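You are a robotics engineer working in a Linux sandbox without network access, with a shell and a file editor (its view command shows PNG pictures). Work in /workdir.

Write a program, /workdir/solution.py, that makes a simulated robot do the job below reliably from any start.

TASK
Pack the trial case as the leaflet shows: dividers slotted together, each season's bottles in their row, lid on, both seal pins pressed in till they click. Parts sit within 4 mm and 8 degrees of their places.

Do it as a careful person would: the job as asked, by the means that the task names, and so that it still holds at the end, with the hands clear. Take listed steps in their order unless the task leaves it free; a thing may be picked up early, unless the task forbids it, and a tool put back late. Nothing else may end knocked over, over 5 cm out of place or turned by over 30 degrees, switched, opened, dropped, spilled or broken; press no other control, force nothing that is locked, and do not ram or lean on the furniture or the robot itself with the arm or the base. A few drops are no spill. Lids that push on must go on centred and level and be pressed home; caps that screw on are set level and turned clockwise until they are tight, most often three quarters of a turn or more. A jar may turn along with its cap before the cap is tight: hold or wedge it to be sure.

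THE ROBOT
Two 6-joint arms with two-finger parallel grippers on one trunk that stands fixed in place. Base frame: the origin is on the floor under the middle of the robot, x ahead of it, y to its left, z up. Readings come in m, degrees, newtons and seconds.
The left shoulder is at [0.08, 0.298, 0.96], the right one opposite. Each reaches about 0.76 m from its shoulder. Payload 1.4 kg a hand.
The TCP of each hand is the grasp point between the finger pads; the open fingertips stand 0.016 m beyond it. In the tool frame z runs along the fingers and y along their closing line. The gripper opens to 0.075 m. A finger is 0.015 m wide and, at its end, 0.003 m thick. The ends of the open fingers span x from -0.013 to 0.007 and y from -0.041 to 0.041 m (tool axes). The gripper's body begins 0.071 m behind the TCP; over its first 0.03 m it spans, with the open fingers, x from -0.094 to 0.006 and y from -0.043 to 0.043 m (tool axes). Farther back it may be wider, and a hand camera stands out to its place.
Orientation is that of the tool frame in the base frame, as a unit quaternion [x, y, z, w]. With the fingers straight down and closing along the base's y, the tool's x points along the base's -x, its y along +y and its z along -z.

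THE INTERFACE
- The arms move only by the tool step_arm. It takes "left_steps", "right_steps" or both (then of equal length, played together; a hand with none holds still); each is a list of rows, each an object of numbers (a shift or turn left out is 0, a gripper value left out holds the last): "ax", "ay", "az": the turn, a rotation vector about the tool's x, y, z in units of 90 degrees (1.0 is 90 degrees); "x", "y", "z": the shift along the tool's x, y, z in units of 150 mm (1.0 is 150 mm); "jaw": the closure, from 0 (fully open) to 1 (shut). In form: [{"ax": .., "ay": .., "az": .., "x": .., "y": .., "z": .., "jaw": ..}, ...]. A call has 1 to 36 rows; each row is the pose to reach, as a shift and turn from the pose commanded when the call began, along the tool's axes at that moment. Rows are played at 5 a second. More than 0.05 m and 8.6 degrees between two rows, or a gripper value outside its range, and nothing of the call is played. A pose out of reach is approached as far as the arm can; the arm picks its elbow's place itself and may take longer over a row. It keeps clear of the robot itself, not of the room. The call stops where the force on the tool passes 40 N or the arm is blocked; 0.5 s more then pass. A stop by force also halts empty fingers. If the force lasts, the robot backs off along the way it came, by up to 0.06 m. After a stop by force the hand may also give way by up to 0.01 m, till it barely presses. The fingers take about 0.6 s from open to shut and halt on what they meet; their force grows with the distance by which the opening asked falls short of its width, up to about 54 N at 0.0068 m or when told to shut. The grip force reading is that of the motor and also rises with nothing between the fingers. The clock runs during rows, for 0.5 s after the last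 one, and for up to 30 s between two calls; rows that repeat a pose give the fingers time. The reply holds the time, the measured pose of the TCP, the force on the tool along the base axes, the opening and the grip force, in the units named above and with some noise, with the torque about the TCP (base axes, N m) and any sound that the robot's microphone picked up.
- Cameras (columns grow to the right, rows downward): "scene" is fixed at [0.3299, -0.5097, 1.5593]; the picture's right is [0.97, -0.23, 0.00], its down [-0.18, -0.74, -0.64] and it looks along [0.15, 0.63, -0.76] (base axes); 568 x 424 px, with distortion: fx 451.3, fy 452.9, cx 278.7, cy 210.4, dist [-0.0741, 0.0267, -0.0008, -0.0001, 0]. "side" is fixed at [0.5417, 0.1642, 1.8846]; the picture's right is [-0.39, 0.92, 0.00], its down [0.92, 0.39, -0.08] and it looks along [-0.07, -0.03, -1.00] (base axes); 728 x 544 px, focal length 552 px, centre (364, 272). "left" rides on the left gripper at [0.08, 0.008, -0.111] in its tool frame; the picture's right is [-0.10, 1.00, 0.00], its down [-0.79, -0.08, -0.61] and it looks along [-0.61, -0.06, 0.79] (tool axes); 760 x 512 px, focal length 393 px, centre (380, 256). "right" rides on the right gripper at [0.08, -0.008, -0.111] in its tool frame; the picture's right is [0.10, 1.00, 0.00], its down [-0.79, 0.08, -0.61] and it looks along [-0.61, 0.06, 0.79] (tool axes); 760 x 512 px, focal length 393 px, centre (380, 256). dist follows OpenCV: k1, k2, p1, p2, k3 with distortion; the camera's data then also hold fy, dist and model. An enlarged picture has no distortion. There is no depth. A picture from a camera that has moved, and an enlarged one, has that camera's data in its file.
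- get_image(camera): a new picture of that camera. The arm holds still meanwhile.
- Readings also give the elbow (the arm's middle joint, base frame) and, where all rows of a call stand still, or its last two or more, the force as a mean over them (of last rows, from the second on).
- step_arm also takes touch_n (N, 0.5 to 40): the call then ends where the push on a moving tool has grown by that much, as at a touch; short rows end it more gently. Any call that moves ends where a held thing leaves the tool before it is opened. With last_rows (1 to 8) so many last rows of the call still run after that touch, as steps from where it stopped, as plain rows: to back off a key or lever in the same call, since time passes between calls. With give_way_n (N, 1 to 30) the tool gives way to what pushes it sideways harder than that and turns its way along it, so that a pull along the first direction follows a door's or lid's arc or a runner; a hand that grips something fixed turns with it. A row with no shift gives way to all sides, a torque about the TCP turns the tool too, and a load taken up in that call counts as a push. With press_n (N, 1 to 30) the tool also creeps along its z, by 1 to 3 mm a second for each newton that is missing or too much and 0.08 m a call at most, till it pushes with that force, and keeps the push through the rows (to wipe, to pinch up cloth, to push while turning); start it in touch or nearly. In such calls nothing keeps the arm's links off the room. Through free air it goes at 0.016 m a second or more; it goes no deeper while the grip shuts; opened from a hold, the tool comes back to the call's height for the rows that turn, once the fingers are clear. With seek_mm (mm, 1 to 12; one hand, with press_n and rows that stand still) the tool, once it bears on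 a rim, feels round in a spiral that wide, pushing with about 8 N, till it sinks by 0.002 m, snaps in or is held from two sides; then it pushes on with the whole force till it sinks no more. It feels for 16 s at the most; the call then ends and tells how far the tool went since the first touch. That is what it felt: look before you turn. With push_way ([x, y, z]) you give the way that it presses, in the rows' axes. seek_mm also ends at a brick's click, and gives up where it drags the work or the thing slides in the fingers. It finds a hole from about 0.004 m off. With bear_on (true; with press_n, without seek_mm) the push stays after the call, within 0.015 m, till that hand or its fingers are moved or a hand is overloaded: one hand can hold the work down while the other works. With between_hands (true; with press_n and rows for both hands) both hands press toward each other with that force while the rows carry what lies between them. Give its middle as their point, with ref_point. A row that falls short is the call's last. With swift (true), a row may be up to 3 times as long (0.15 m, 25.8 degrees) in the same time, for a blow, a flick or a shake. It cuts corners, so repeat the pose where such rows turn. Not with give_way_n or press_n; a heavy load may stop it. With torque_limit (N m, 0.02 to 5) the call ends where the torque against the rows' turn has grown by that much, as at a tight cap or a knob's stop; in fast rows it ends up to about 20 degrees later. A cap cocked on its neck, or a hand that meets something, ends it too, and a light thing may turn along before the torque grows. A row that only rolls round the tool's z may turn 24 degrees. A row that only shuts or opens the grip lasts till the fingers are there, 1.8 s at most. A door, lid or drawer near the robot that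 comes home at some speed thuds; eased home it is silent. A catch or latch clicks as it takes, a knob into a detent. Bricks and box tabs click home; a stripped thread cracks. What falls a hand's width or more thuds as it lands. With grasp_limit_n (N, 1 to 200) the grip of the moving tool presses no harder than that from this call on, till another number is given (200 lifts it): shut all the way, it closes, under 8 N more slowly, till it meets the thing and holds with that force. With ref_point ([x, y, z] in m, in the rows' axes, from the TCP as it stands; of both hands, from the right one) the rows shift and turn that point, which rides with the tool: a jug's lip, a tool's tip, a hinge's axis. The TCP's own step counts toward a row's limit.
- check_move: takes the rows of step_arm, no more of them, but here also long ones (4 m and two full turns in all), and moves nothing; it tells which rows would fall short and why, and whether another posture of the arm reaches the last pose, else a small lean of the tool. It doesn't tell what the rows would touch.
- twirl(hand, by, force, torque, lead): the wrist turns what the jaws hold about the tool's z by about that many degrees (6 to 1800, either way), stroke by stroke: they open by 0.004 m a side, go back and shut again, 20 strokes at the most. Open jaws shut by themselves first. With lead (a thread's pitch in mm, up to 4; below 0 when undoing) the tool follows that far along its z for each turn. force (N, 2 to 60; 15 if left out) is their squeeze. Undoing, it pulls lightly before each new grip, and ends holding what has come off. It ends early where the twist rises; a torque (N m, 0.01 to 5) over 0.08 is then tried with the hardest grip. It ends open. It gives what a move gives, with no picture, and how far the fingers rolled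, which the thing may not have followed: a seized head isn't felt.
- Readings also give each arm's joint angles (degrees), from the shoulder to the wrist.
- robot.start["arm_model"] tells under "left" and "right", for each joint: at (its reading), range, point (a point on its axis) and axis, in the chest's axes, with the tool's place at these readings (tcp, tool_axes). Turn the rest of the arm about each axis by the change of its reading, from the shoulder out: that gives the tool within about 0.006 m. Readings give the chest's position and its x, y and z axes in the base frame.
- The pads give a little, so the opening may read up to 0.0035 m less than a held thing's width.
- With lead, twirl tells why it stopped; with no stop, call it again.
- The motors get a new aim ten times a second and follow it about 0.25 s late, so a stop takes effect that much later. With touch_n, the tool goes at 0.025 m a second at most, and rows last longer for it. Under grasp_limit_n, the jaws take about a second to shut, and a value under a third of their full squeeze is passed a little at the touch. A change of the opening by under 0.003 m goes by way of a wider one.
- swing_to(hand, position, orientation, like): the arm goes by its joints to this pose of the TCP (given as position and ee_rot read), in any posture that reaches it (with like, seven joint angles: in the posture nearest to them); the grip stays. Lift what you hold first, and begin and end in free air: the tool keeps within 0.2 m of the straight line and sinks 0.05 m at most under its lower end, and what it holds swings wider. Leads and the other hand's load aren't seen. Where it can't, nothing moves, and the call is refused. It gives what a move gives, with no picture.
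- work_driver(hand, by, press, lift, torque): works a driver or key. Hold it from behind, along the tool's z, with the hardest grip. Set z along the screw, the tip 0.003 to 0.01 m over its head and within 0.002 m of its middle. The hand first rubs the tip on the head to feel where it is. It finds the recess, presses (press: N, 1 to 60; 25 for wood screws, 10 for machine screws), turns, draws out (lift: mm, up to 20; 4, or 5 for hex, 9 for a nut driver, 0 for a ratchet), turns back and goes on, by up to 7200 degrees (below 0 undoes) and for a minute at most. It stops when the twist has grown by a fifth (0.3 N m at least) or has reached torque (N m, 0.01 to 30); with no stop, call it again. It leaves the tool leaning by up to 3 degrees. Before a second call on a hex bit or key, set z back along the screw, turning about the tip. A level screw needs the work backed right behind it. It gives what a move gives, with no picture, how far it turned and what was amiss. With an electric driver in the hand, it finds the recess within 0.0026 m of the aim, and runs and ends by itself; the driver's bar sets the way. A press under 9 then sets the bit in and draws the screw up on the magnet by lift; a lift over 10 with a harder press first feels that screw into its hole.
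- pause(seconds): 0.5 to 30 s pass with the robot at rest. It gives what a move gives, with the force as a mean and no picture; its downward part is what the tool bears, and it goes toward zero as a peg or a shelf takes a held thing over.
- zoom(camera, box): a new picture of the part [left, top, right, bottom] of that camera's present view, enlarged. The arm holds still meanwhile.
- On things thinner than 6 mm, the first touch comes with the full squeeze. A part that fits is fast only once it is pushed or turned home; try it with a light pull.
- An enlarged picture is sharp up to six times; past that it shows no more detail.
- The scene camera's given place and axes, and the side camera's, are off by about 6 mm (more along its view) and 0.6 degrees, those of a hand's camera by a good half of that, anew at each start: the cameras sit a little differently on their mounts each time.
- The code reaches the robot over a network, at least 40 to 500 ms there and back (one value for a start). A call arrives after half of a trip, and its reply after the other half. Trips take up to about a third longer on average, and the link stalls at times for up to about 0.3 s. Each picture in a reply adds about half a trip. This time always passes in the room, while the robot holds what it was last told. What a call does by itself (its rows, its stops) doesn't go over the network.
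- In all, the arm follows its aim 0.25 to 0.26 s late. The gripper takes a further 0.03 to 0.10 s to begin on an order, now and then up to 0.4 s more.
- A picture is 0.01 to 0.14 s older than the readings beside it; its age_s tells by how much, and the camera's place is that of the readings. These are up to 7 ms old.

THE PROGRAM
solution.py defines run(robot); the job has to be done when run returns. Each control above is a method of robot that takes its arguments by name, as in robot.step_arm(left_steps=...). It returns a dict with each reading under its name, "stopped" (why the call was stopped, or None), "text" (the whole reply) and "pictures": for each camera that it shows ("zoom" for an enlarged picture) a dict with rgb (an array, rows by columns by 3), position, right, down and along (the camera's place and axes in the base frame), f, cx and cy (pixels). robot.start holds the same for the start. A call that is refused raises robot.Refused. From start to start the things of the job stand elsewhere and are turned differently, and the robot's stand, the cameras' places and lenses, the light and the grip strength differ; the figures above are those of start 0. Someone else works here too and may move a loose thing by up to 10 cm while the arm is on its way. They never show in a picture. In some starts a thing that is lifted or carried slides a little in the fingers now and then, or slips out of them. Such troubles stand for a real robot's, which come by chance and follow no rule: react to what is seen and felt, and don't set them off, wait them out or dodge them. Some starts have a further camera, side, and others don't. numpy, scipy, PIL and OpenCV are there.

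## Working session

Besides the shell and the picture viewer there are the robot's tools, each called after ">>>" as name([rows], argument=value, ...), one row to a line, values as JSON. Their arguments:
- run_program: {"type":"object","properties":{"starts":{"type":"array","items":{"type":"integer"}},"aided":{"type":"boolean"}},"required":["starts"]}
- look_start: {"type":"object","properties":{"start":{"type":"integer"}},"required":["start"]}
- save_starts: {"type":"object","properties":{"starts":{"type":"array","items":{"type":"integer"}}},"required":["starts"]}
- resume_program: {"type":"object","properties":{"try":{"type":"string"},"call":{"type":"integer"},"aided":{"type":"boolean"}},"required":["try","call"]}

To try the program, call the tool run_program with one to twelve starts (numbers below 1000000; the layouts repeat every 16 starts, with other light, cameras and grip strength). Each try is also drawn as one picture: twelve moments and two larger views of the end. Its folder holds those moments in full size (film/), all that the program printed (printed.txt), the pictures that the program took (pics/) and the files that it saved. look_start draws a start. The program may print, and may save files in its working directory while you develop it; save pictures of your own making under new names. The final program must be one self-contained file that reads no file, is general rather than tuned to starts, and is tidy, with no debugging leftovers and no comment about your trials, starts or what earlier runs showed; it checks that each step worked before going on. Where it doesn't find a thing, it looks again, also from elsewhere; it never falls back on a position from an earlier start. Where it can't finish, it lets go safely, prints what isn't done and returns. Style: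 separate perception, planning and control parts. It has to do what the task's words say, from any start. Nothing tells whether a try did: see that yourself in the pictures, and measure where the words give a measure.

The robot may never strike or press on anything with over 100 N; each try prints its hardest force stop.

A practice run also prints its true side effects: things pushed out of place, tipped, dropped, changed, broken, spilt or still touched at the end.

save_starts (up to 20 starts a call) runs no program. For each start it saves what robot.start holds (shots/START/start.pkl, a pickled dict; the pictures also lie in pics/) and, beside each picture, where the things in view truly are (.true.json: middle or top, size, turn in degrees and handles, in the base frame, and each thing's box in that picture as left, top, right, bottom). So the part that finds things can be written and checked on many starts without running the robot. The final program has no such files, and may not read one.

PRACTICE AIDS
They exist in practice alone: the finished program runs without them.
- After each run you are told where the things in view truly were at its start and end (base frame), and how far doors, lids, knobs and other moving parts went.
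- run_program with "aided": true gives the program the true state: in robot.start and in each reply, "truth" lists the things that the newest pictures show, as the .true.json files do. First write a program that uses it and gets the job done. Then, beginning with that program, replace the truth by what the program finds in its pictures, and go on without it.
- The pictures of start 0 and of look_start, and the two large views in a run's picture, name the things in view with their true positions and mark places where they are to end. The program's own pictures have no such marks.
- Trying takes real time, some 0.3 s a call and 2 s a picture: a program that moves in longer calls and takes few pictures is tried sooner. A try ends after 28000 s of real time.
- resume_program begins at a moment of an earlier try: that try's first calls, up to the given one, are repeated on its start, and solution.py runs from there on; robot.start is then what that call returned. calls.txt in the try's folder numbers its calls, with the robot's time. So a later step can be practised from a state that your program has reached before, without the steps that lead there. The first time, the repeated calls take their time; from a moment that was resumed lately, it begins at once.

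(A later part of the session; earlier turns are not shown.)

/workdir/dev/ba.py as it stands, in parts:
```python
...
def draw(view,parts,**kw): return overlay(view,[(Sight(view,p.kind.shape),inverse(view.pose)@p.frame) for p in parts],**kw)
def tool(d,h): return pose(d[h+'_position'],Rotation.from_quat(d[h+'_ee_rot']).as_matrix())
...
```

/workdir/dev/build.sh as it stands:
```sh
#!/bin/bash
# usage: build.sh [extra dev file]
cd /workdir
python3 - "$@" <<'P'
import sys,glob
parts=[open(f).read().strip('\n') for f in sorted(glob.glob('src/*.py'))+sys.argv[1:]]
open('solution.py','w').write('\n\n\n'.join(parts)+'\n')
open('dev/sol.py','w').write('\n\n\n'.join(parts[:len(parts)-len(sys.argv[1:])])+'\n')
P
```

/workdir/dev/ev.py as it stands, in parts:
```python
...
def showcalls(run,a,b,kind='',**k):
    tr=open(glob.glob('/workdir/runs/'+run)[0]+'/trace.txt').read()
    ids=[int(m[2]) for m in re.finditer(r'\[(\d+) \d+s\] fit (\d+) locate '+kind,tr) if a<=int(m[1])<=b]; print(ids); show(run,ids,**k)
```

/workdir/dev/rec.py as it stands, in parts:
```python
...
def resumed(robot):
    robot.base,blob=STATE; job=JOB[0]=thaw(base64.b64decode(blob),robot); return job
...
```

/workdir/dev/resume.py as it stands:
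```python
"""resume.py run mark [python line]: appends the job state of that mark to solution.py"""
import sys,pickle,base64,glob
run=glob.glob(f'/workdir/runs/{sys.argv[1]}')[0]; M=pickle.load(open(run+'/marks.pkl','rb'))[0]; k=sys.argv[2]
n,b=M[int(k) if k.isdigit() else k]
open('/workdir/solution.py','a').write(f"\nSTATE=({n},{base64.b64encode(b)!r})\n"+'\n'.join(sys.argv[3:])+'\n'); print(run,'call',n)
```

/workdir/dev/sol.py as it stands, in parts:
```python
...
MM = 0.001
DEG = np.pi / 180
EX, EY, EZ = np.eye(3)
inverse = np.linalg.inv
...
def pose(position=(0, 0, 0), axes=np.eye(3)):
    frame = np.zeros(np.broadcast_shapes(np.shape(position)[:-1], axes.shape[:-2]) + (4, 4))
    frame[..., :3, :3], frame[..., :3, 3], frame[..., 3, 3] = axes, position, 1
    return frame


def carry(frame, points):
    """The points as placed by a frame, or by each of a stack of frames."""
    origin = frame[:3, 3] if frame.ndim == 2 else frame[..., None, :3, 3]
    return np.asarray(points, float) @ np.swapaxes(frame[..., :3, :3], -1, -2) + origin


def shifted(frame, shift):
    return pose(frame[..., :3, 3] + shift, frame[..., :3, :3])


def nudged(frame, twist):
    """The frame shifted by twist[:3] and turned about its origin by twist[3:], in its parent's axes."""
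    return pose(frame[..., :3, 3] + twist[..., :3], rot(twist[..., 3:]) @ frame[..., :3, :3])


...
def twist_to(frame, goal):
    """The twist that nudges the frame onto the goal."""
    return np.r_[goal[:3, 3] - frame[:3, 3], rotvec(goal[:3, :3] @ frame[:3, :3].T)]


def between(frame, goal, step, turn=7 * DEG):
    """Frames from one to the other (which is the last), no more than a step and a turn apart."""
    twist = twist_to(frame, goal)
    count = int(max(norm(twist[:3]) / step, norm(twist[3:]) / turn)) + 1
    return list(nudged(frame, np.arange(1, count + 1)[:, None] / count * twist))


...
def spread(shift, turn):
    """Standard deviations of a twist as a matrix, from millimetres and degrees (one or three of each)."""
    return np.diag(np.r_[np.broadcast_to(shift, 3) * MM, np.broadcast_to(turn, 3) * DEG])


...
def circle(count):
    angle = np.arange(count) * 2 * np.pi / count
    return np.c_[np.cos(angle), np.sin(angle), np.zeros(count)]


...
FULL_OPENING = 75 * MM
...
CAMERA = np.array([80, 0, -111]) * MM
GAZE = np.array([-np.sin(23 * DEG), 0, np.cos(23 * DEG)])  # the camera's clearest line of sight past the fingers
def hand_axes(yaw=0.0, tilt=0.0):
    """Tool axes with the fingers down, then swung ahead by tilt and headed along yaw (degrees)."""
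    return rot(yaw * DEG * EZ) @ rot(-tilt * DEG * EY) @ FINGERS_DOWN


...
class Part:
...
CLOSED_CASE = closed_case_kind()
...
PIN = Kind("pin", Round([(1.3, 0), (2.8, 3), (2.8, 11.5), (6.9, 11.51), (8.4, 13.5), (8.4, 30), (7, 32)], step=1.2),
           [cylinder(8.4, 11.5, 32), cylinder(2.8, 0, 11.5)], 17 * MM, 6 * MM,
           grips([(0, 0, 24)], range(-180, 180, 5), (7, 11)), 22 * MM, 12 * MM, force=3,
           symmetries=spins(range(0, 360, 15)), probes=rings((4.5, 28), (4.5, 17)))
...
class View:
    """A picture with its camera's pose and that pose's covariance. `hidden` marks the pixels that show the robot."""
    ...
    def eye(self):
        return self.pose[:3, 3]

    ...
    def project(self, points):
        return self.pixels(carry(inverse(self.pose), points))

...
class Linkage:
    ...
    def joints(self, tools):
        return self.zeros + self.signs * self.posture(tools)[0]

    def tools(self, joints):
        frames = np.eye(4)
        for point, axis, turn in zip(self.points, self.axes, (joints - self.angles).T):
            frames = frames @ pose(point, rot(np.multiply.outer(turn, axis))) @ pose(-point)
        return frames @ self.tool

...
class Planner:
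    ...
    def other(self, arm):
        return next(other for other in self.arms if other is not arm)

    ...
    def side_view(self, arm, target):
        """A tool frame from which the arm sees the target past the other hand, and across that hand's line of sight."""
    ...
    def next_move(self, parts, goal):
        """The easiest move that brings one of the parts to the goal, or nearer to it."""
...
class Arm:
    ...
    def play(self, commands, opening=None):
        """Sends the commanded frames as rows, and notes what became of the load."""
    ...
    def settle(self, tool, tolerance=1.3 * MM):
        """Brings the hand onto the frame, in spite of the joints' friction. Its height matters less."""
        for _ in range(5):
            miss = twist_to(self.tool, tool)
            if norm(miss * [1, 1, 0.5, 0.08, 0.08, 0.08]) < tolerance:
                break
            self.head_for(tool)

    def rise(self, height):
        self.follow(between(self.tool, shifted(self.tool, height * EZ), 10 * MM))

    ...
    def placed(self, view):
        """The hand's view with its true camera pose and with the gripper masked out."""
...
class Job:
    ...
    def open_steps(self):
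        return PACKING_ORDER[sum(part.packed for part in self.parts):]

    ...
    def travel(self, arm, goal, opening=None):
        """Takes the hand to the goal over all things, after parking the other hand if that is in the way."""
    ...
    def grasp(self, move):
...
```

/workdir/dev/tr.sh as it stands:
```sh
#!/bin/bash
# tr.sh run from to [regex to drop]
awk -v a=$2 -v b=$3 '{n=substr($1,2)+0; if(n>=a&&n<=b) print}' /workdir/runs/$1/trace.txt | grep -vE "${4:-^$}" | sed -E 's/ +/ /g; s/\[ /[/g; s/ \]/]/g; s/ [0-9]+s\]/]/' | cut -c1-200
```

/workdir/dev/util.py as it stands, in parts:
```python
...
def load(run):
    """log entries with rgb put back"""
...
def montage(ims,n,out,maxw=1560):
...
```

```bash
cd /workdir && cat > dev/e7.py <<'E'
def main(robot):
    job=Job(robot); R=np.random.default_rng(0); out={}
    arm=job.arms[1]; L=arm.linkage
    T0=pose((.47,-.1,.98),hand_axes(30,30)); arm.play([T0])
    for mode in ('still','quick','hold','slow','dither','dither2'):
        E=[]
        for k in range(14):
            T=T0 if mode=='still' else nudged(T0,R.normal(size=6)*np.diag(spread(4,.5)))
            q=L.joints(T); T=L.tools(q)
            if mode in('still','quick'): arm.play([T])
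            if mode=='hold': arm.play([T]*8)
            if mode=='slow': arm.play(between(arm.command,T,MM))
            if mode=='dither': arm.play([T]+[L.tools(q+a*DEG*np.array([1,1,-1,1,1,1])) for a in (.7,-.55,.4,-.3,.2,-.1,0) for _ in range(2)])
            if mode=='dither2': arm.play([T]+[L.tools(q+a*DEG*np.array([1,1,-1,1,1,1])) for a in (1,-.9,.8,-.7,.6,-.5,.4,-.3,.2,-.1,0)])
            E.append(np.r_[(q-L.joints(arm.reading))/DEG,twist_to(T,arm.reading)[:3]/MM])
        out[mode]=np.array(E)
    pickle.dump(out,open('out.pkl','wb'))
E
dev/build.sh dev/rec.py dev/e7.py
```

```text
(no output)
```

>>> run_program(starts=[5,8], aided=true)

```text
start 5: the program ran to its end; ended at 223 s after 85 calls; force stops 0; side effects: none; picture: runs/015_start5/film.png
truly, at the start (base frame, m): long divider middle [0.493, 0.44, 0.774], turned -90.0 degrees; long divider middle [0.529, 0.44, 0.774], turned -90.0 degrees; short divider middle [0.385, 0.44, 0.774], turned -90.0 degrees; short divider middle [0.421, 0.44, 0.774], turned -90.0 degrees; short divider middle [0.457, 0.44, 0.774], turned -90.0 degrees; spring feed bottle middle [0.639, -0.04, 0.789], turned 86.0 degrees; spring feed bottle middle [0.395, -0.045, 0.789], turned 79.0 degrees; spring feed bottle middle [0.396, 0.029, 0.789], turned -174.0 degrees; summer feed bottle middle [0.521, -0.023, 0.789], turned 87.0 degrees; summer feed bottle middle [0.384, 0.307, 0.789], turned -132.0 degrees; summer feed bottle middle [0.55, -0.099, 0.789], turned -25.0 degrees; autumn feed bottle middle [0.403, -0.285, 0.789], turned -25.0 degrees; autumn feed bottle middle [0.445, -0.124, 0.789], turned -53.0 degrees; autumn feed bottle middle [0.558, -0.192, 0.789], turned -122.0 degrees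; winter feed bottle middle [0.701, 0.111, 0.789], turned 56.0 degrees; winter feed bottle middle [0.454, -0.363, 0.789], turned 6.0 degrees
truly, at the end (base frame, m): long divider middle [0.493, 0.44, 0.774], turned -90.0 degrees; long divider middle [0.529, 0.44, 0.774], turned -90.0 degrees; short divider middle [0.385, 0.44, 0.774], turned -90.0 degrees; short divider middle [0.421, 0.44, 0.774], turned -90.0 degrees; short divider middle [0.457, 0.44, 0.774], turned -90.0 degrees; spring feed bottle middle [0.639, -0.04, 0.789], turned 86.0 degrees; spring feed bottle middle [0.395, -0.045, 0.789], turned 79.0 degrees; spring feed bottle middle [0.396, 0.029, 0.789], turned -174.0 degrees; summer feed bottle middle [0.521, -0.023, 0.789], turned 87.0 degrees; summer feed bottle middle [0.384, 0.307, 0.789], turned -132.0 degrees; summer feed bottle middle [0.55, -0.099, 0.789], turned -25.0 degrees; autumn feed bottle middle [0.403, -0.285, 0.789], turned -25.0 degrees; autumn feed bottle middle [0.445, -0.124, 0.789], turned -53.0 degrees; autumn feed bottle middle [0.558, -0.192, 0.789], turned -122.0 degrees; winter feed bottle middle [0.701, 0.111, 0.789], turned 56.0 degrees; winter feed bottle middle [0.454, -0.363, 0.789], turned 6.0 degrees

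start 8: the program ran to its end; ended at 203 s after 85 calls; force stops 0; side effects: none; picture: runs/015_start8/film.png
truly, at the start (base frame, m): long divider middle [0.443, 0.49, 0.774], turned -90.0 degrees; long divider middle [0.479, 0.49, 0.774], turned -90.0 degrees; short divider middle [0.335, 0.49, 0.774], turned -90.0 degrees; short divider middle [0.371, 0.49, 0.774], turned -90.0 degrees; short divider middle [0.407, 0.49, 0.774], turned -90.0 degrees; spring feed bottle middle [0.381, 0.004, 0.789], turned 144.0 degrees; spring feed bottle middle [0.503, -0.003, 0.789], turned -106.0 degrees; spring feed bottle middle [0.637, 0.127, 0.789], turned 164.0 degrees; summer feed bottle middle [0.644, 0.021, 0.789], turned -84.0 degrees; summer feed bottle middle [0.288, 0.164, 0.789], turned 54.0 degrees; summer feed bottle middle [0.33, -0.257, 0.789], turned -73.0 degrees; autumn feed bottle middle [0.473, -0.238, 0.789], turned 78.0 degrees; autumn feed bottle middle [0.392, -0.178, 0.789], turned -82.0 degrees; autumn feed bottle middle [0.661, -0.148, 0.789], turned -12.0 degrees; winter feed bottle middle [0.338, 0.095, 0.789], turned -17.0 degrees; winter feed bottle middle [0.548, -0.11, 0.789], turned 103.0 degrees
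truly, at the end (base frame, m): long divider middle [0.443, 0.49, 0.774], turned -90.0 degrees; long divider middle [0.479, 0.49, 0.774], turned -90.0 degrees; short divider middle [0.335, 0.49, 0.774], turned -90.0 degrees; short divider middle [0.371, 0.49, 0.774], turned -90.0 degrees; short divider middle [0.407, 0.49, 0.774], turned -90.0 degrees; spring feed bottle middle [0.381, 0.004, 0.789], turned 144.0 degrees; spring feed bottle middle [0.503, -0.003, 0.789], turned -106.0 degrees; spring feed bottle middle [0.637, 0.127, 0.789], turned 164.0 degrees; summer feed bottle middle [0.644, 0.021, 0.789], turned -84.0 degrees; summer feed bottle middle [0.288, 0.164, 0.789], turned 54.0 degrees; summer feed bottle middle [0.33, -0.257, 0.789], turned -73.0 degrees; autumn feed bottle middle [0.473, -0.238, 0.789], turned 78.0 degrees; autumn feed bottle middle [0.392, -0.178, 0.789], turned -82.0 degrees; autumn feed bottle middle [0.661, -0.148, 0.789], turned -12.0 degrees; winter feed bottle middle [0.338, 0.095, 0.789], turned -17.0 degrees; winter feed bottle middle [0.548, -0.11, 0.789], turned 103.0 degrees
```

```bash
cd /workdir && python3 - <<'E'
import pickle,numpy as np
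np.set_printoptions(precision=2,suppress=True,linewidth=220,sign=' ',floatmode='fixed')
for s in (5,8):
    o=pickle.load(open(f'runs/015_start{s}/out.pkl','rb'))
    for m,E in o.items(): print(s,m.ljust(8),'mean',E.mean(0),'sd',E.std(0))
    print(o['still'][:8])
E
```

```text
5 still    mean [ 0.16  1.46 -2.22  0.79  0.19  0.11 -5.14 -3.33 -0.84] sd [ 0.00  0.03  0.05  0.03  0.00  0.00  0.10  0.05  0.08]
5 quick    mean [ 0.01  0.18 -0.52  0.31  0.10  0.02 -0.86 -0.13 -1.19] sd [ 0.11  0.53  0.61  0.32  0.13  0.19  1.22  1.08  1.89]
5 hold     mean [ 0.06 -0.02 -0.05 -0.01  0.12  0.04 -0.16 -0.22 -0.46] sd [ 0.21  0.42  0.31  0.31  0.27  0.25  0.69  1.17  2.53]
5 slow     mean [-0.00 -0.08  0.03 -0.08  0.15  0.01 -0.34  0.38 -0.49] sd [ 0.15  0.33  0.37  0.38  0.25  0.24  0.56  0.95  1.36]
5 dither   mean [ 0.04  0.05 -0.05 -0.04  0.11 -0.01 -0.37 -0.12 -0.02] sd [ 0.09  0.17  0.31  0.22  0.14  0.15  0.53  0.68  0.74]
5 dither2  mean [-0.01  0.09 -0.11  0.00  0.14 -0.03 -0.62  0.24  0.09] sd [ 0.06  0.19  0.33  0.23  0.12  0.07  0.48  0.51  0.72]
[[ 0.16  1.50 -2.32  0.84  0.19  0.11 -5.31 -3.38 -1.00]
 [ 0.16  1.50 -2.30  0.82  0.19  0.11 -5.31 -3.38 -0.90]
 [ 0.16  1.48 -2.27  0.81  0.19  0.11 -5.21 -3.38 -0.90]
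 [ 0.16  1.48 -2.27  0.81  0.19  0.11 -5.21 -3.38 -0.90]
 [ 0.16  1.48 -2.27  0.81  0.19  0.11 -5.21 -3.38 -0.90]
 [ 0.16  1.48 -2.27  0.81  0.19  0.11 -5.21 -3.38 -0.90]
 [ 0.16  1.44 -2.20  0.77  0.19  0.11 -5.11 -3.28 -0.80]
 [ 0.16  1.44 -2.20  0.77  0.19  0.11 -5.11 -3.28 -0.80]]
8 still    mean [ 0.30  0.37  0.01 -0.37  0.13  0.16 -0.50 -2.63  2.32] sd [ 0.00  0.02  0.04  0.01  0.00  0.00  0.08  0.05  0.03]
8 quick    mean [-0.01  0.00 -0.16  0.09 -0.02  0.06 -0.24 -0.13 -0.76] sd [ 0.21  0.35  0.47  0.32  0.25  0.24  0.60  1.49  1.71]
8 hold     mean [-0.11  0.02 -0.22  0.13 -0.07 -0.03 -0.61  0.46 -0.92] sd [ 0.12  0.37  0.38  0.33  0.17  0.13  0.79  0.79  2.10]
8 slow     mean [-0.07  0.14 -0.39  0.20 -0.05 -0.01 -0.86  0.04 -0.85] sd [ 0.18  0.28  0.46  0.46  0.26  0.23  0.58  1.06  1.27]
8 dither   mean [-0.02  0.11 -0.19  0.02 -0.01  0.03 -0.66 -0.21 -0.18] sd [ 0.05  0.14  0.25  0.17  0.13  0.12  0.44  0.45  0.89]
8 dither2  mean [-0.02  0.14 -0.26  0.14  0.01 -0.01 -0.58  0.01 -0.25] sd [ 0.05  0.13  0.23  0.17  0.11  0.13  0.33  0.29  0.80]
[[ 0.31  0.40 -0.06 -0.34  0.13  0.16 -0.61 -2.68  2.24]
 [ 0.31  0.40 -0.06 -0.34  0.13  0.16 -0.61 -2.68  2.24]
 [ 0.31  0.39 -0.03 -0.36  0.13  0.16 -0.61 -2.68  2.34]
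 [ 0.31  0.39 -0.03 -0.36  0.13  0.16 -0.61 -2.68  2.34]
 [ 0.31  0.37 -0.00 -0.37  0.13  0.16 -0.51 -2.68  2.34]
 [ 0.31  0.37 -0.00 -0.37  0.13  0.16 -0.51 -2.68  2.34]
 [ 0.30  0.36  0.01 -0.38  0.12  0.15 -0.51 -2.58  2.34]
 [ 0.30  0.36  0.01 -0.38  0.12  0.15 -0.51 -2.58  2.34]]
```

```bash
cd /workdir && for r in 014_start5 014_start3 014_start10 014_start9; do echo $r; grep -B1 "PICK pin" runs/$r/trace.txt | grep -v '^--' | sed -E 's/ +/ /g; s/\[ /[/g; s/ \]/]/g' | head -14 | cut -c1-150; done
```

```text
014_start5
[550 1073s] MARK 19
[550 1073s] PICK pin orange left 2.8 [-162.8 -60.7 0.] h75 t0 -> [0. 122.1 45.9] h90 t0 
[583 1152s] MARK 21
[583 1152s] PICK pin orange left 1.8 [-151.5 -27.5 8.2] h-75 t-0 -> [0. 122.1 45.9] h90 t0 
[614 1204s] SIGHT place pin [1. 122.2 52. 0.2 -0.8 -0.3]
[614 1204s] PICK pin orange left 1.71 [1. 122.2 52.] h90 t0 -> [0. 122.1 45.9] h90 t0 
[627 1225s] MARK 22
[627 1225s] PICK pin orange right 2.29 [-70.5 -369.6 0.] h15 t40 -> [0. -122. 45.9] h60 t40 
014_start3
[483 1016s] MARK 18
[483 1016s] PICK pin orange left 1.1 [-186.9 202.7 0.] h45 t0 -> [-0. 122.1 45.9] h75 t0 
[530 1090s] SIGHT place pin [1. 122.1 50.4 -0.3 -1.2 -14.4]
[530 1090s] PICK pin orange left 1.54 [1. 122.1 50.4] h90 t-0 -> [-0. 122.1 45.9] h75 t0 
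[543 1113s] MARK 19
[543 1113s] PICK pin orange left 3.17 [153.6 125.4 0.] h-30 t40 -> [0. -122.1 45.9] h45 t40 
[571 1169s] SIGHT place pin [-1. -123.4 50.2 -1.1 0.5 -45.5]
[571 1169s] PICK pin orange left 2.53 [-1. -123.4 50.2] h-91 t11 -> [0. -122.1 45.9] h-90 t10 
014_start10
[494 1048s] MARK 20
[494 1048s] PICK pin orange left 1.17 [-129.7 114.6 0.] h60 t5 -> [-0. 122.1 45.9] h90 t5 
[519 1102s] SIGHT place pin [0.8 121. 49.9 -0. -0.4 -0.2]
[519 1102s] PICK pin orange left 1.39 [0.8 121. 49.9] h90 t-0 -> [-0. 122.1 45.9] h90 t0 
[533 1126s] MARK 21
[533 1126s] PICK pin orange right 2.61 [-119.5 -65.6 0.] h75 t30 -> [-0. -122. 45.9] h75 t30 
[577 1194s] SIGHT place pin [0.6 -124.3 50.3 -5.4 0.4 -15.1]
[577 1194s] PICK pin orange left 2.6 [0.6 -124.3 50.3] h-90 t10 -> [-0. -122. 45.9] h-90 t5 
014_start9
[610 1006s] MARK 19
[610 1006s] PICK pin orange left 1.34 [-114.2 139.7 0.] h30 t10 -> [0. 122. 45.9] h90 t10 
[726 1152s] MARK 21
[726 1152s] PICK pin orange left 1.8 [-151.8 -27.2 8.] h-78 t1 -> [0. 122. 45.9] h90 t5 
[751 1201s] SIGHT place pin [0.7 121.5 51.7 0.3 -3.1 -0.2]
[751 1201s] PICK pin orange left 1.69 [0.7 121.5 51.7] h90 t0 -> [0. 122. 45.9] h90 t0 
[765 1219s] MARK 22
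[765 1219s] PICK pin orange left 8.17 [-145.7 146.2 8.4] h-87 t5 -> [-159.8 -162.3 8.4] h-45 t5 ASIDE
[791 1292s] MARK 23
[791 1292s] PICK pin orange right 5.07 [-160.4 -162.6 11.] h-45 t-42 -> [-0. -122. 45.9] h30 t50 
[1308 1905s] MARK 28
[1308 1905s] PICK pin orange right 3.92 [-149.5 -26.7 6.1] h44 t36 -> [-0. -122. 45.9] h60 t35 
[1372 1983s] SIGHT place pin [-0.5 -123.7 50.1 -1.9 -0.5 -29.9]
[1372 1983s] PICK pin orange right 3.07 [-0.5 -123.7 50.1] h75 t38 -> [-0. -122. 45.9] h60 t40 
```

```bash
cd /workdir && dev/tr.sh 014_start5 550 575 " go |cam " ; echo; dev/tr.sh 014_start5 627 700 " go |cam "; cd dev; export OMP_NUM_THREADS=1; python3 -c "
from ev import *
showcalls('014_start5',627,690,half=60,k=3,cols=4)"
```

```text
[550] fit 94 locate lid [0.3 -0.2 -3.1 1.7 1.6 0.] sup 0.95 n 242 at [0.8 -2. 52.3 -0.7 -0. -179.8]
[550] fit 95 locate lid [-2.3 -0.4 -0.5 -0. 0.3 -0.2] sup 0.87 n 164 at [-1.5 -2.5 52.1 1. 0.2 180.]
[550] SIGHT place lid [-0.2 -2.3 52.4 -0.8 -0.2 -179.9]
[550] MARK 19
[550] PICK pin orange left 2.8 [-162.8 -60.7 0.] h75 t0 -> [0. 122.1 45.9] h90 t0 
[553] fit 96 locate pin [-1.9 0.2 1.1 0. -0. 0.] sup 0.93 n 71 at [-164.8 -60.4 1.1 0. -0. -0.2]
[553] SIGHT grasp pin [-164.7 -60.5 1.1 0. -0. -0.2]
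[556] fingers 0.0 15.4 52.7
[561] fit 97 locate pin [7.4 -2.4 6.7 1.6 1.8 0.1] sup 0.48 n 51 at [4.6 113.7 68.2 -1.8 -1.8 -0.]
[561] fit 98 locate pin [0. 0. 0. 0. 0. 0.] sup 0.00 n 0 at [1.2 122.2 74.9 0. -0.1 0.1]
[561] fit 99 locate pin [8.2 -1.8 12.9 5.5 5.7 -0.4] sup 0.53 n 42 at [6.4 110.6 62.2 -5.6 -5.6 0.4]
[561] fit 100 locate pin [0. 0. 0. 0. 0. 0.] sup 0.00 n 0 at [1.2 122.2 74.9 0. -0.1 0.1]
[561] SIGHT measure_hold pin NO
[561] MISHAP the pin doesn't show in the fingers
[561] MARK 20
[566] fit 101 locate pin [8.6 3.5 6.1 -0.7 2.4 -0.1] sup 0.26 n 72 at [-148.1 -19.2 28.9 0.3 3.2 -164.8]
[566] fit 102 locate pin [1.5 -0. -1.5 0. 1.9 0.] sup 0.89 n 41 at [-149.9 -27.4 36.6 -0.6 2.2 -164.9]
[566] SIGHT measure_hold pin [-149.9 -27.4 36.5 -0.6 2.2 -164.9]
[575] LOWER 1.63 push 5.1

[627] fit 115 locate pin [-0.7 -0.8 -0.8 0.2 1.1 0.] sup 0.88 n 53 at [1.4 121.6 48. 0.9 0.5 -0.2]
[627] SIGHT seal pin [1.5 121.7 48.1 0.9 0.5 -0.2]
[627] MARK 22
[627] PICK pin orange right 2.29 [-70.5 -369.6 0.] h15 t40 -> [0. -122. 45.9] h60 t40 
[629] fit 116 locate pin [3.8 3. -2.3 -0.1 -0. 0.] sup 0.95 n 91 at [-66.7 -366.7 -2.3 -0.1 -0. -0.2]
[629] SIGHT grasp pin [-66.8 -366.8 -2.2 -0.1 -0. -0.2]
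[635] fingers 0.0 15.6 52.3
[640] fit 117 locate pin [-6.3 -0.9 0.7 0.4 6.8 -0.1] sup 0.91 n 52 at [2.7 -123.1 78.7 -6.7 1.3 -30.3]
[640] fit 118 locate pin [0.4 -0.4 -2.2 0.2 1.2 0.] sup 0.63 n 14 at [1.9 -125.4 79.9 -7.9 1.4 -30.5]
[640] SIGHT measure_hold pin [1.8 -125.2 79.5 -7.9 1.4 -30.5]
[647] LOWER 7.63 push 3.1
[657] LOWER 4.59 push 4.1
[661] fit 119 locate pin [-0.6 1.2 2.4 -0.2 0.5 -0.1] sup 0.91 n 53 at [-0.7 -120.7 68.9 -0.9 0.6 -29.7]
[661] fit 120 locate pin [0.7 -0.1 -1.3 0. 0.8 -0.] sup 0.47 n 27 at [-1.4 -122.5 69.1 -1.8 0.7 -29.7]
[661] SIGHT measure_hold pin [-0.6 -120.8 68.9 -0.9 0.6 -29.7]
[672] LOWER 3.22 push 4.7
[675] fit 121 locate pin [-3.7 0.5 4.9 0. 5.9 -0.2] sup 0.86 n 38 at [2.7 -115.5 48.7 -4.2 0.9 -29.1]
[675] fit 122 locate pin [0. 0. 0. 0. 0. 0.] sup 0.00 n 0 at [2.7 -115.7 48.8 -4.2 0.9 -29.1]
[675] SIGHT measure_hold pin [2.7 -115.7 48.8 -4.2 0.9 -29.1]
[678] fit 123 locate pin [-0.7 0.4 1.7 0.1 -0.8 -0.3] sup 0.90 n 56 at [1.8 -121.1 72.5 0.3 -0.9 -30.1]
[678] fit 124 locate pin [-0.3 -0.3 -0.8 0. 0.2 0.1] sup 0.22 n 55 at [1.7 -121.8 73.1 0.1 -0.8 -30.2]
[678] SIGHT measure_hold pin [1.8 -121.2 72.5 0.3 -0.9 -30.1]
[688] LOWER 7.08 push 5.1
[699] LOWER 7.25 push 5.3
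[115, 116, 117, 118, 119, 120, 121, 122, 123, 124]
```

View /workdir/tmp/a.png

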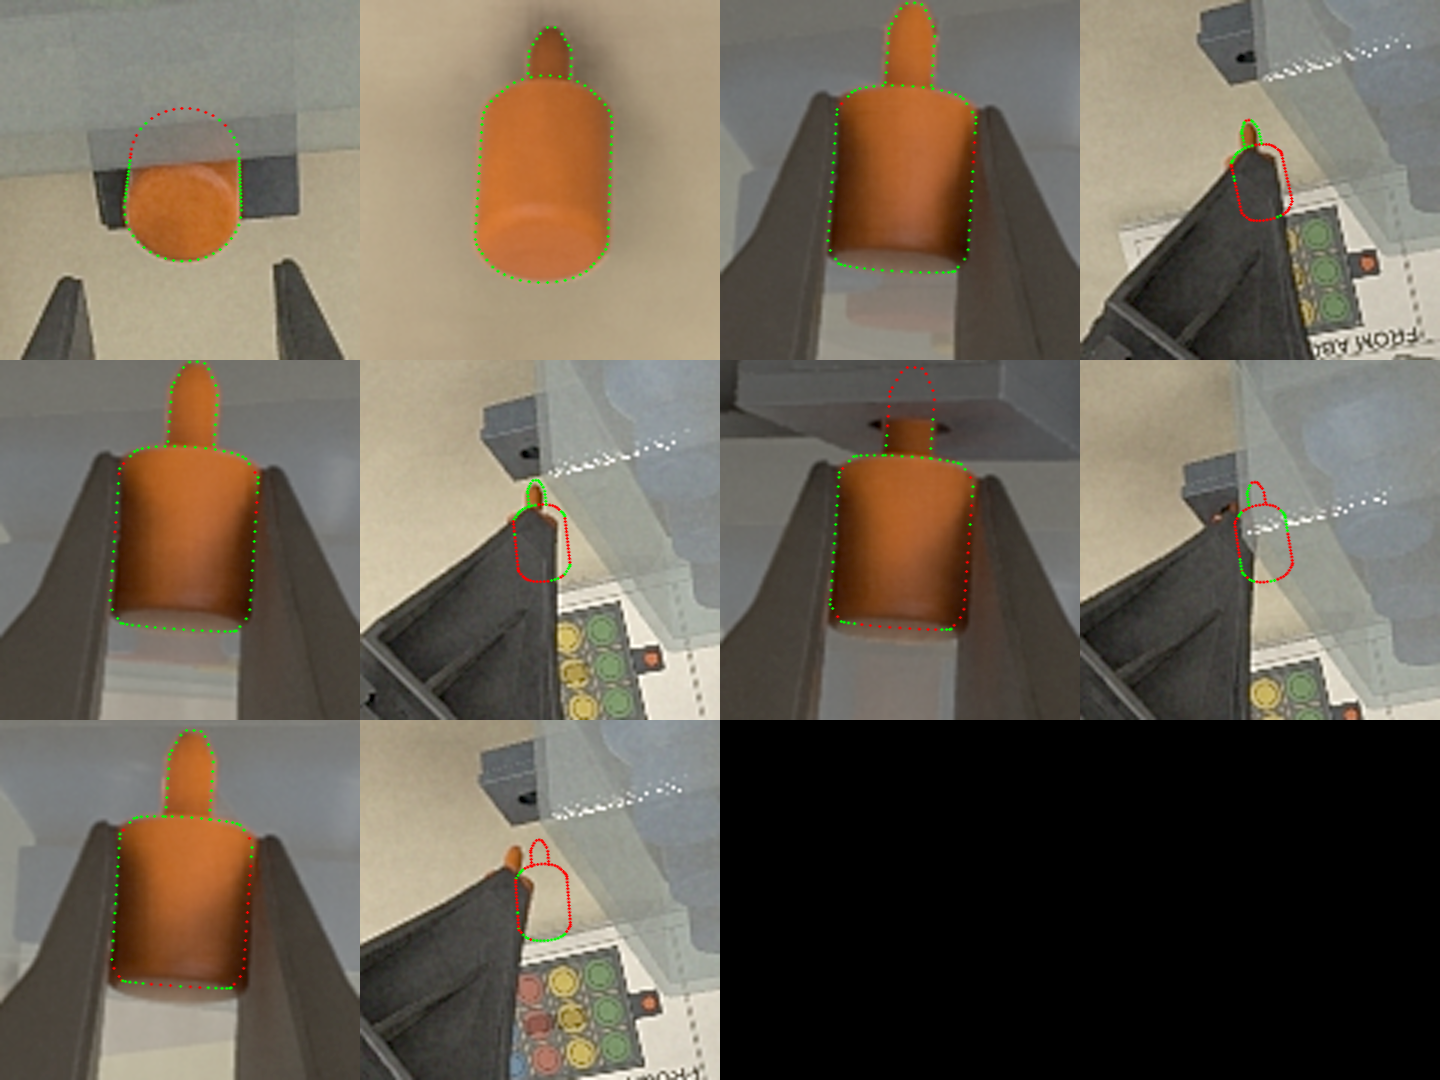

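```bash
cd /workdir && cat dev/ba.py | cut -c1-260; cat > dev/e7.py <<'E'
def zoomed(job,arm,point,size):
    v=View(job.robot.start["pictures"][arm.side]) if 0 else None
    cam=arm.tool@arm.mount; p=carry(inverse(cam),point); c=393*p[:2]/p[2]+[380,256]; h=np.array([380,256])/size; c=np.clip(c,h,[760,512]-h)
    view=View(job.robot.zoom(camera=arm.side,box=[int(x) for x in np.r_[c-h,c+h]])["pictures"]["zoom"]); view.reading,view.opening=arm.reading,arm.opening
    arm.placed(view); Z.append(dict(rgb=view.rgb,f=view.f,centre=view.centre,pose=view.pose,tool=arm.tool,side=arm.side,opening=arm.opening,point=point,other=job.planner.other(arm).tool)); pickle.dump((Z,job.case.frame),open('z.pkl','wb'))
Z=[]
def main(robot):
    job=resumed(robot); L,R=job.arms; pin=[p for p in job.parts if p.kind is PIN and not p.packed][0]
    goal=job.case.frame@job.open_steps()[0][2]; move=job.planner.next_move([pin],goal)
    for h,t in ((-70,25),(-15,40),(40,25),(-15,0)):
        ax=hand_axes(h,t); job.travel(R,pose(pin.middle-ax@(CAMERA+.24*GAZE),ax),.075); zoomed(job,R,pin.middle,5)
    job.grasp(move); zoomed(job,R,pin.middle,3); R.rise(.03); zoomed(job,R,pin.middle,3)
    for h in (27,14):
        T=shifted(move.goal,h*MM*EZ)@inverse(R.hold)
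        if h>20: job.travel(R,T); job.travel(L,job.planner.side_view(L,pin.frame[:3,3]),FULL_OPENING)
        R.settle(T); zoomed(job,R,pin.frame[:3,3],2.6); zoomed(job,L,pin.frame[:3,3],5)
E
dev/build.sh dev/rec.py dev/e7.py; python3 dev/resume.py 014_start5 22
```

```text
from util import *
from sol import *
import time
U=np.diag(spread(1,1))
def overlay(view,items,k=1,gamma=0.7,box=None):
    """items: (sight, camera-from-shape frame[, colour])"""
    im=view.rgb[:,:,::-1]; o=np.zeros(2)
    if box is not None:
        box=[int(max(0,b)) for b in box]; im=im[box[1]:box[3],box[0]:box[2]]; o=np.array(box[:2])
    im=cv2.resize(im,None,fx=k,fy=k,interpolation=cv2.INTER_CUBIC); im=(255*(im/255.)**gamma).astype(np.uint8)
    for s,T,*c in items:
        P,px,n=s.visible(T)
        if not len(P): continue
        off,st=edge_candidates(view,px,n,3); ok=((abs(off)<1.3)&(st>0.15)).any(1)
        for q,g in zip(px,ok):
            q=((q-o+0.5)*k-0.5)*16
            cv2.circle(im,(int(q[0]),int(q[1])),14,(c[0] if c else (0,255,0)) if g else (0,0,255),-1,cv2.LINE_AA,4)
    return im
def draw(view,parts,**kw): return overlay(view,[(Sight(view,p.kind.shape),inverse(view.pose)@p.frame) for p in parts],**kw)
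def tool(d,h): return pose(d[h+'_position'],Rotation.from_quat(d[h+'_ee_rot']).as_matrix())
def shot(s): return pickle.load(open(f'/workdir/shots/{s}/start.pkl','rb'))
CASES=[(.53,.2),(.43,.25),(.48,.15),(.48,.15),(.43,.15),(.53,.15),(.53,.1),(.43,.25),(.48,.2),(.53,.15),(.48,.2),(.53,.15),(.48,.15),(.53,.05),(.53,.2),(.53,.15)]
def yaw(T): return np.degrees(np.arctan2(T[1,0],T[0,0]))
SETS=[0,1,18,19,20,5,22,24,9,26,27,28,13,30,31]
def dataset(s):
    import types
    d=pickle.load(open(f'/workdir/dev/data/{s}.pkl','rb'))
    for p in d['start']['pictures'].values(): rgb(p)
    job=Job(types.SimpleNamespace(start=d['start'])); job.arms[0].readings.update(d['last'])
    for a,(M,m,c) in zip(job.arms,d['arms']): a.mount,a.calibration.mean,a.calibration.covariance=M,m,c; a.command=a.reading
    job.parts+=[Part(CASE,d['parts'][0]),Part(LEAFLET,d['parts'][1])]; job.case=job.parts[0]; views=[]
    for p,h,(r,w) in zip(d['pics'],d['sides'],d['readings']):
        v=View(rgb(p)); v.reading,v.opening=r,w; views.append(job.arms[h=='right'].placed(v))
    return job,views
def truth(s):
    t=json.load(open(glob.glob(f'/workdir/shots/{s%16}/pics/*side*.true.json')[0])); return t if isinstance(t,list) else t['things']
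def world(s):
    """job with all found parts"""
    job,views=dataset(s); F={**pickle.load(open('/workdir/dev/data/found0.pkl','rb')),**pickle.load(open('/workdir/dev/data/found1.pkl','rb'))}[s]
    K={k.name:k for k in (LEAFLET,RACK,LID,LONG,SHORT,BOTTLE,PIN)}
    job.parts[1:]=[Part(K[n],T,c) for n,T,c in F]
    return job,views
/workdir/runs/014_start5 call 627
```

>>> resume_program(try="runs/014_start5", call=627, aided=true)

```text
start 5: the program ran to its end; ended at 1276 s after 25 calls; force stops 0; side effects: trial seal1 is still touched; picture: runs/016_start5/film.png
truly, at the start (base frame, m): long divider middle [0.493, 0.44, 0.774], turned -90.0 degrees; long divider middle [0.529, 0.44, 0.774], turned -90.0 degrees; short divider middle [0.385, 0.44, 0.774], turned -90.0 degrees; short divider middle [0.421, 0.44, 0.774], turned -90.0 degrees; short divider middle [0.457, 0.44, 0.774], turned -90.0 degrees; spring feed bottle middle [0.639, -0.04, 0.789], turned 86.0 degrees; spring feed bottle middle [0.395, -0.045, 0.789], turned 79.0 degrees; spring feed bottle middle [0.396, 0.029, 0.789], turned -174.0 degrees; summer feed bottle middle [0.521, -0.023, 0.789], turned 87.0 degrees; summer feed bottle middle [0.384, 0.307, 0.789], turned -132.0 degrees; summer feed bottle middle [0.55, -0.099, 0.789], turned -25.0 degrees; autumn feed bottle middle [0.403, -0.285, 0.789], turned -25.0 degrees; autumn feed bottle middle [0.445, -0.124, 0.789], turned -53.0 degrees; autumn feed bottle middle [0.558, -0.192, 0.789], turned -122.0 degrees; winter feed bottle middle [0.701, 0.111, 0.789], turned 56.0 degrees; winter feed bottle middle [0.454, -0.363, 0.789], turned 6.0 degrees
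truly, at the end (base frame, m): long divider middle [0.554, 0.15, 0.772], turned 90.0 degrees; long divider middle [0.508, 0.15, 0.772], turned 90.0 degrees; short divider middle [0.531, 0.103, 0.772], turned 180.0 degrees; short divider middle [0.531, 0.15, 0.772], turned 180.0 degrees; short divider middle [0.532, 0.195, 0.772], turned -180.0 degrees; spring feed bottle middle [0.487, 0.22, 0.793], turned 116.0 degrees; spring feed bottle middle [0.533, 0.218, 0.793], turned 124.0 degrees; spring feed bottle middle [0.579, 0.218, 0.793], turned -158.0 degrees; summer feed bottle middle [0.533, 0.173, 0.793], turned 163.0 degrees; summer feed bottle middle [0.578, 0.171, 0.793], turned -131.0 degrees; summer feed bottle middle [0.487, 0.173, 0.793], turned -10.0 degrees; autumn feed bottle middle [0.486, 0.128, 0.793], turned 20.0 degrees; autumn feed bottle middle [0.578, 0.126, 0.793], turned -9.0 degrees; autumn feed bottle middle [0.533, 0.128, 0.793], turned -77.0 degrees; winter feed bottle middle [0.576, 0.079, 0.793], turned 70.0 degrees; winter feed bottle middle [0.532, 0.081, 0.793], turned 67.0 degrees
```

```bash
cd /workdir/dev && export OMP_NUM_THREADS=1 && cat > zz.py <<'E'
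from ba import *
def zviews(run):
    Z,C=pickle.load(open(f'/workdir/runs/{run}/z.pkl','rb')); V=[]
    for z in Z:
        P=z['pose']; v=View(dict(rgb=z['rgb'],f=z['f'],cx=z['centre'][0]+.5,cy=z['centre'][1]+.5,position=P[:3,3],right=P[:3,0],down=P[:3,1],along=P[:3,2])); v.z=z; V.append(v)
    return V,C
E
python3 - <<'E'
from zz import *
V,C=zviews('016_start5'); ims=[]
for i,v in enumerate(V):
    p=Part(PIN,pose(v.z['point']-(.02175*EZ if i<6 else 0)))
    ims.append(draw(v,[Part(CLOSED_CASE,C),p] if i>5 else []))
montage(ims[:2]+ims[4:],3,'/workdir/tmp/a.png',1800)
E
```

```text
(no output)
```

View /workdir/tmp/a.png

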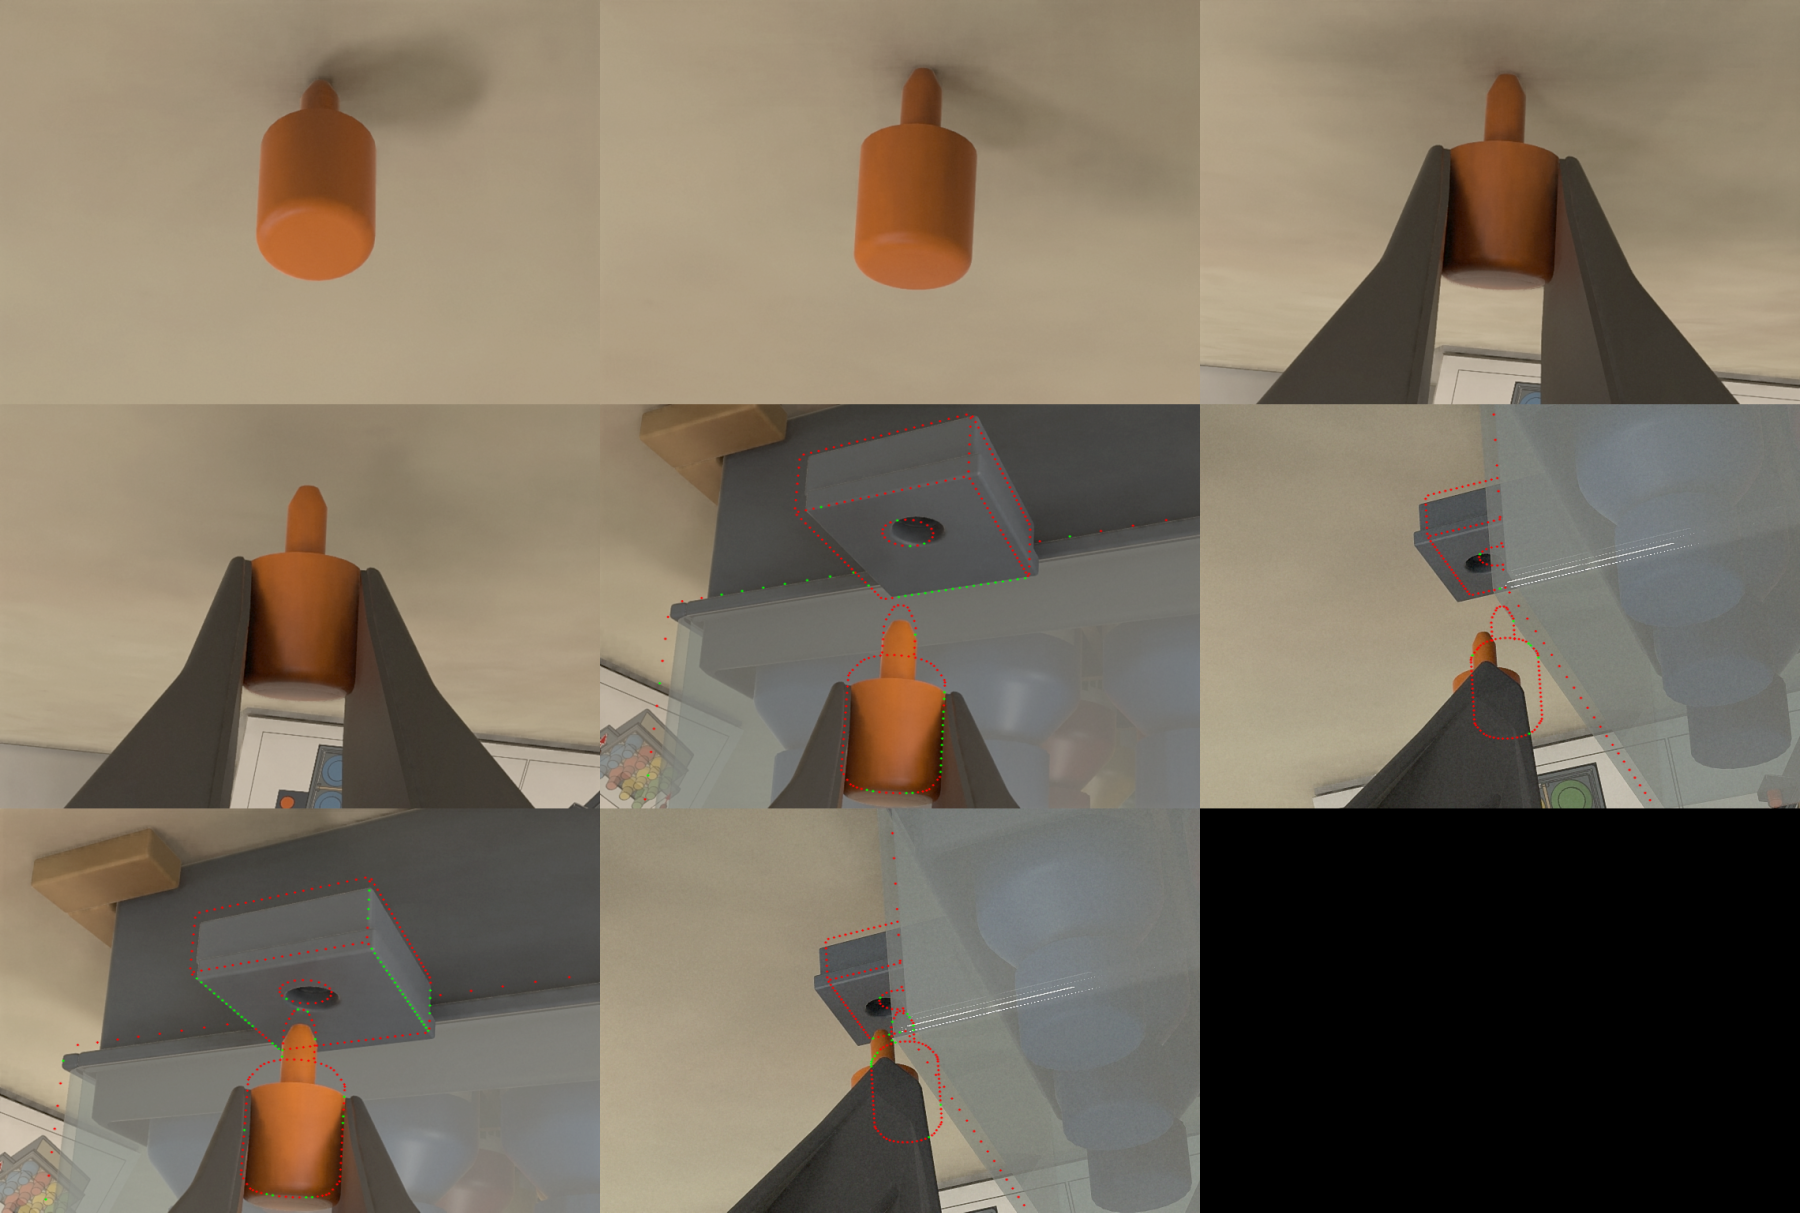

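```bash
cd /workdir/dev && export OMP_NUM_THREADS=1 && python3 - <<'E'
from zz import *
from scipy.optimize import least_squares
np.set_printoptions(precision=2,suppress=True)
V,C=zviews('016_start5'); V=V[:4]
def mask(v):
    s=v.smooth; o=(s[...,0]-s[...,2])/(s.sum(-1)+1); hi=np.percentile(o,98); lo=np.median(o); return o-(hi+lo)/2
D=[]
for v in V:
    m=(cv2.resize(mask(v),None,fx=2,fy=2)>0).astype(np.uint8); D.append(cv2.resize(cv2.GaussianBlur(cv2.distanceTransform(1-m,cv2.DIST_L2,5)-cv2.distanceTransform(m,cv2.DIST_L2,5),(0,0),1.5),None,fx=.5,fy=.5,interpolation=cv2.INTER_AREA)/2)
from scipy.ndimage import map_coordinates
def prof(p):
    r0,h0,r,l,R,H,f=p; return [(r0,0),(r,h0),(r,l),(R,l+.01),(R,H-f),(R-.293*f,H-.293*f),(R-f,H)]
def sil(v,T,p):
    m=np.zeros((1024*2,1520*2),np.uint8); pr=np.array(prof(p))
    for idx in ([0,1,2],[3,4,5,6]):
        P=np.vstack([r*circle(90)+h*EZ for r,h in pr[idx]])*MM
        yield cv2.convexHull(v.project(carry(T,P)).astype(np.float32))
cs=[]
for d in D:
    c=max(cv2.findContours((d<0).astype(np.uint8),cv2.RETR_EXTERNAL,cv2.CHAIN_APPROX_NONE)[0],key=len)[::4,0].astype(float); cs.append((c,map_coordinates(d,c.T[::-1],order=1)))
def res(x):
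    r=[]
    for i,v in enumerate(V):
        T=pose(v.z['point']-.02175*EZ+(x[7:10]+x[10+3*i:13+3*i])*MM); H=list(sil(v,T,x[:7]))
        r+= [-max(cv2.pointPolygonTest(h,(float(a),float(b)),True) for h in H)-d for (a,b),d in zip(*cs[i])]
    return np.r_[r,x[10:]*.7]
x=np.r_[1.5,3,2.9,11.5,8.5,32,1.5,np.zeros(15)]
for k in range(12):
    r=res(x); J=np.array([(res(x+.02*e)-r)/.02 for e in np.eye(len(x))]).T; w=1/np.sqrt(1+(r/(10 if k<4 else 1))**2); w[-12:]=1; x=x-np.linalg.lstsq(J*w[:,None],r*w,rcond=None)[0]*(np.arange(len(x))>=7 if k<3 else 1)
print(x[:7],x[7:10],x[10:].reshape(-1,3),np.median(abs(r)))
E
```

```text
[ 1.36  2.86  2.75 12.92  8.3  30.76  1.35] [ 0.63  1.64 -0.31] [[ 0.77 -0.38 -0.86]
 [ 0.8  -0.01  0.41]
 [-0.43 -0.9  -0.32]
 [-1.13  1.29  0.77]] 0.2578571140766144
```

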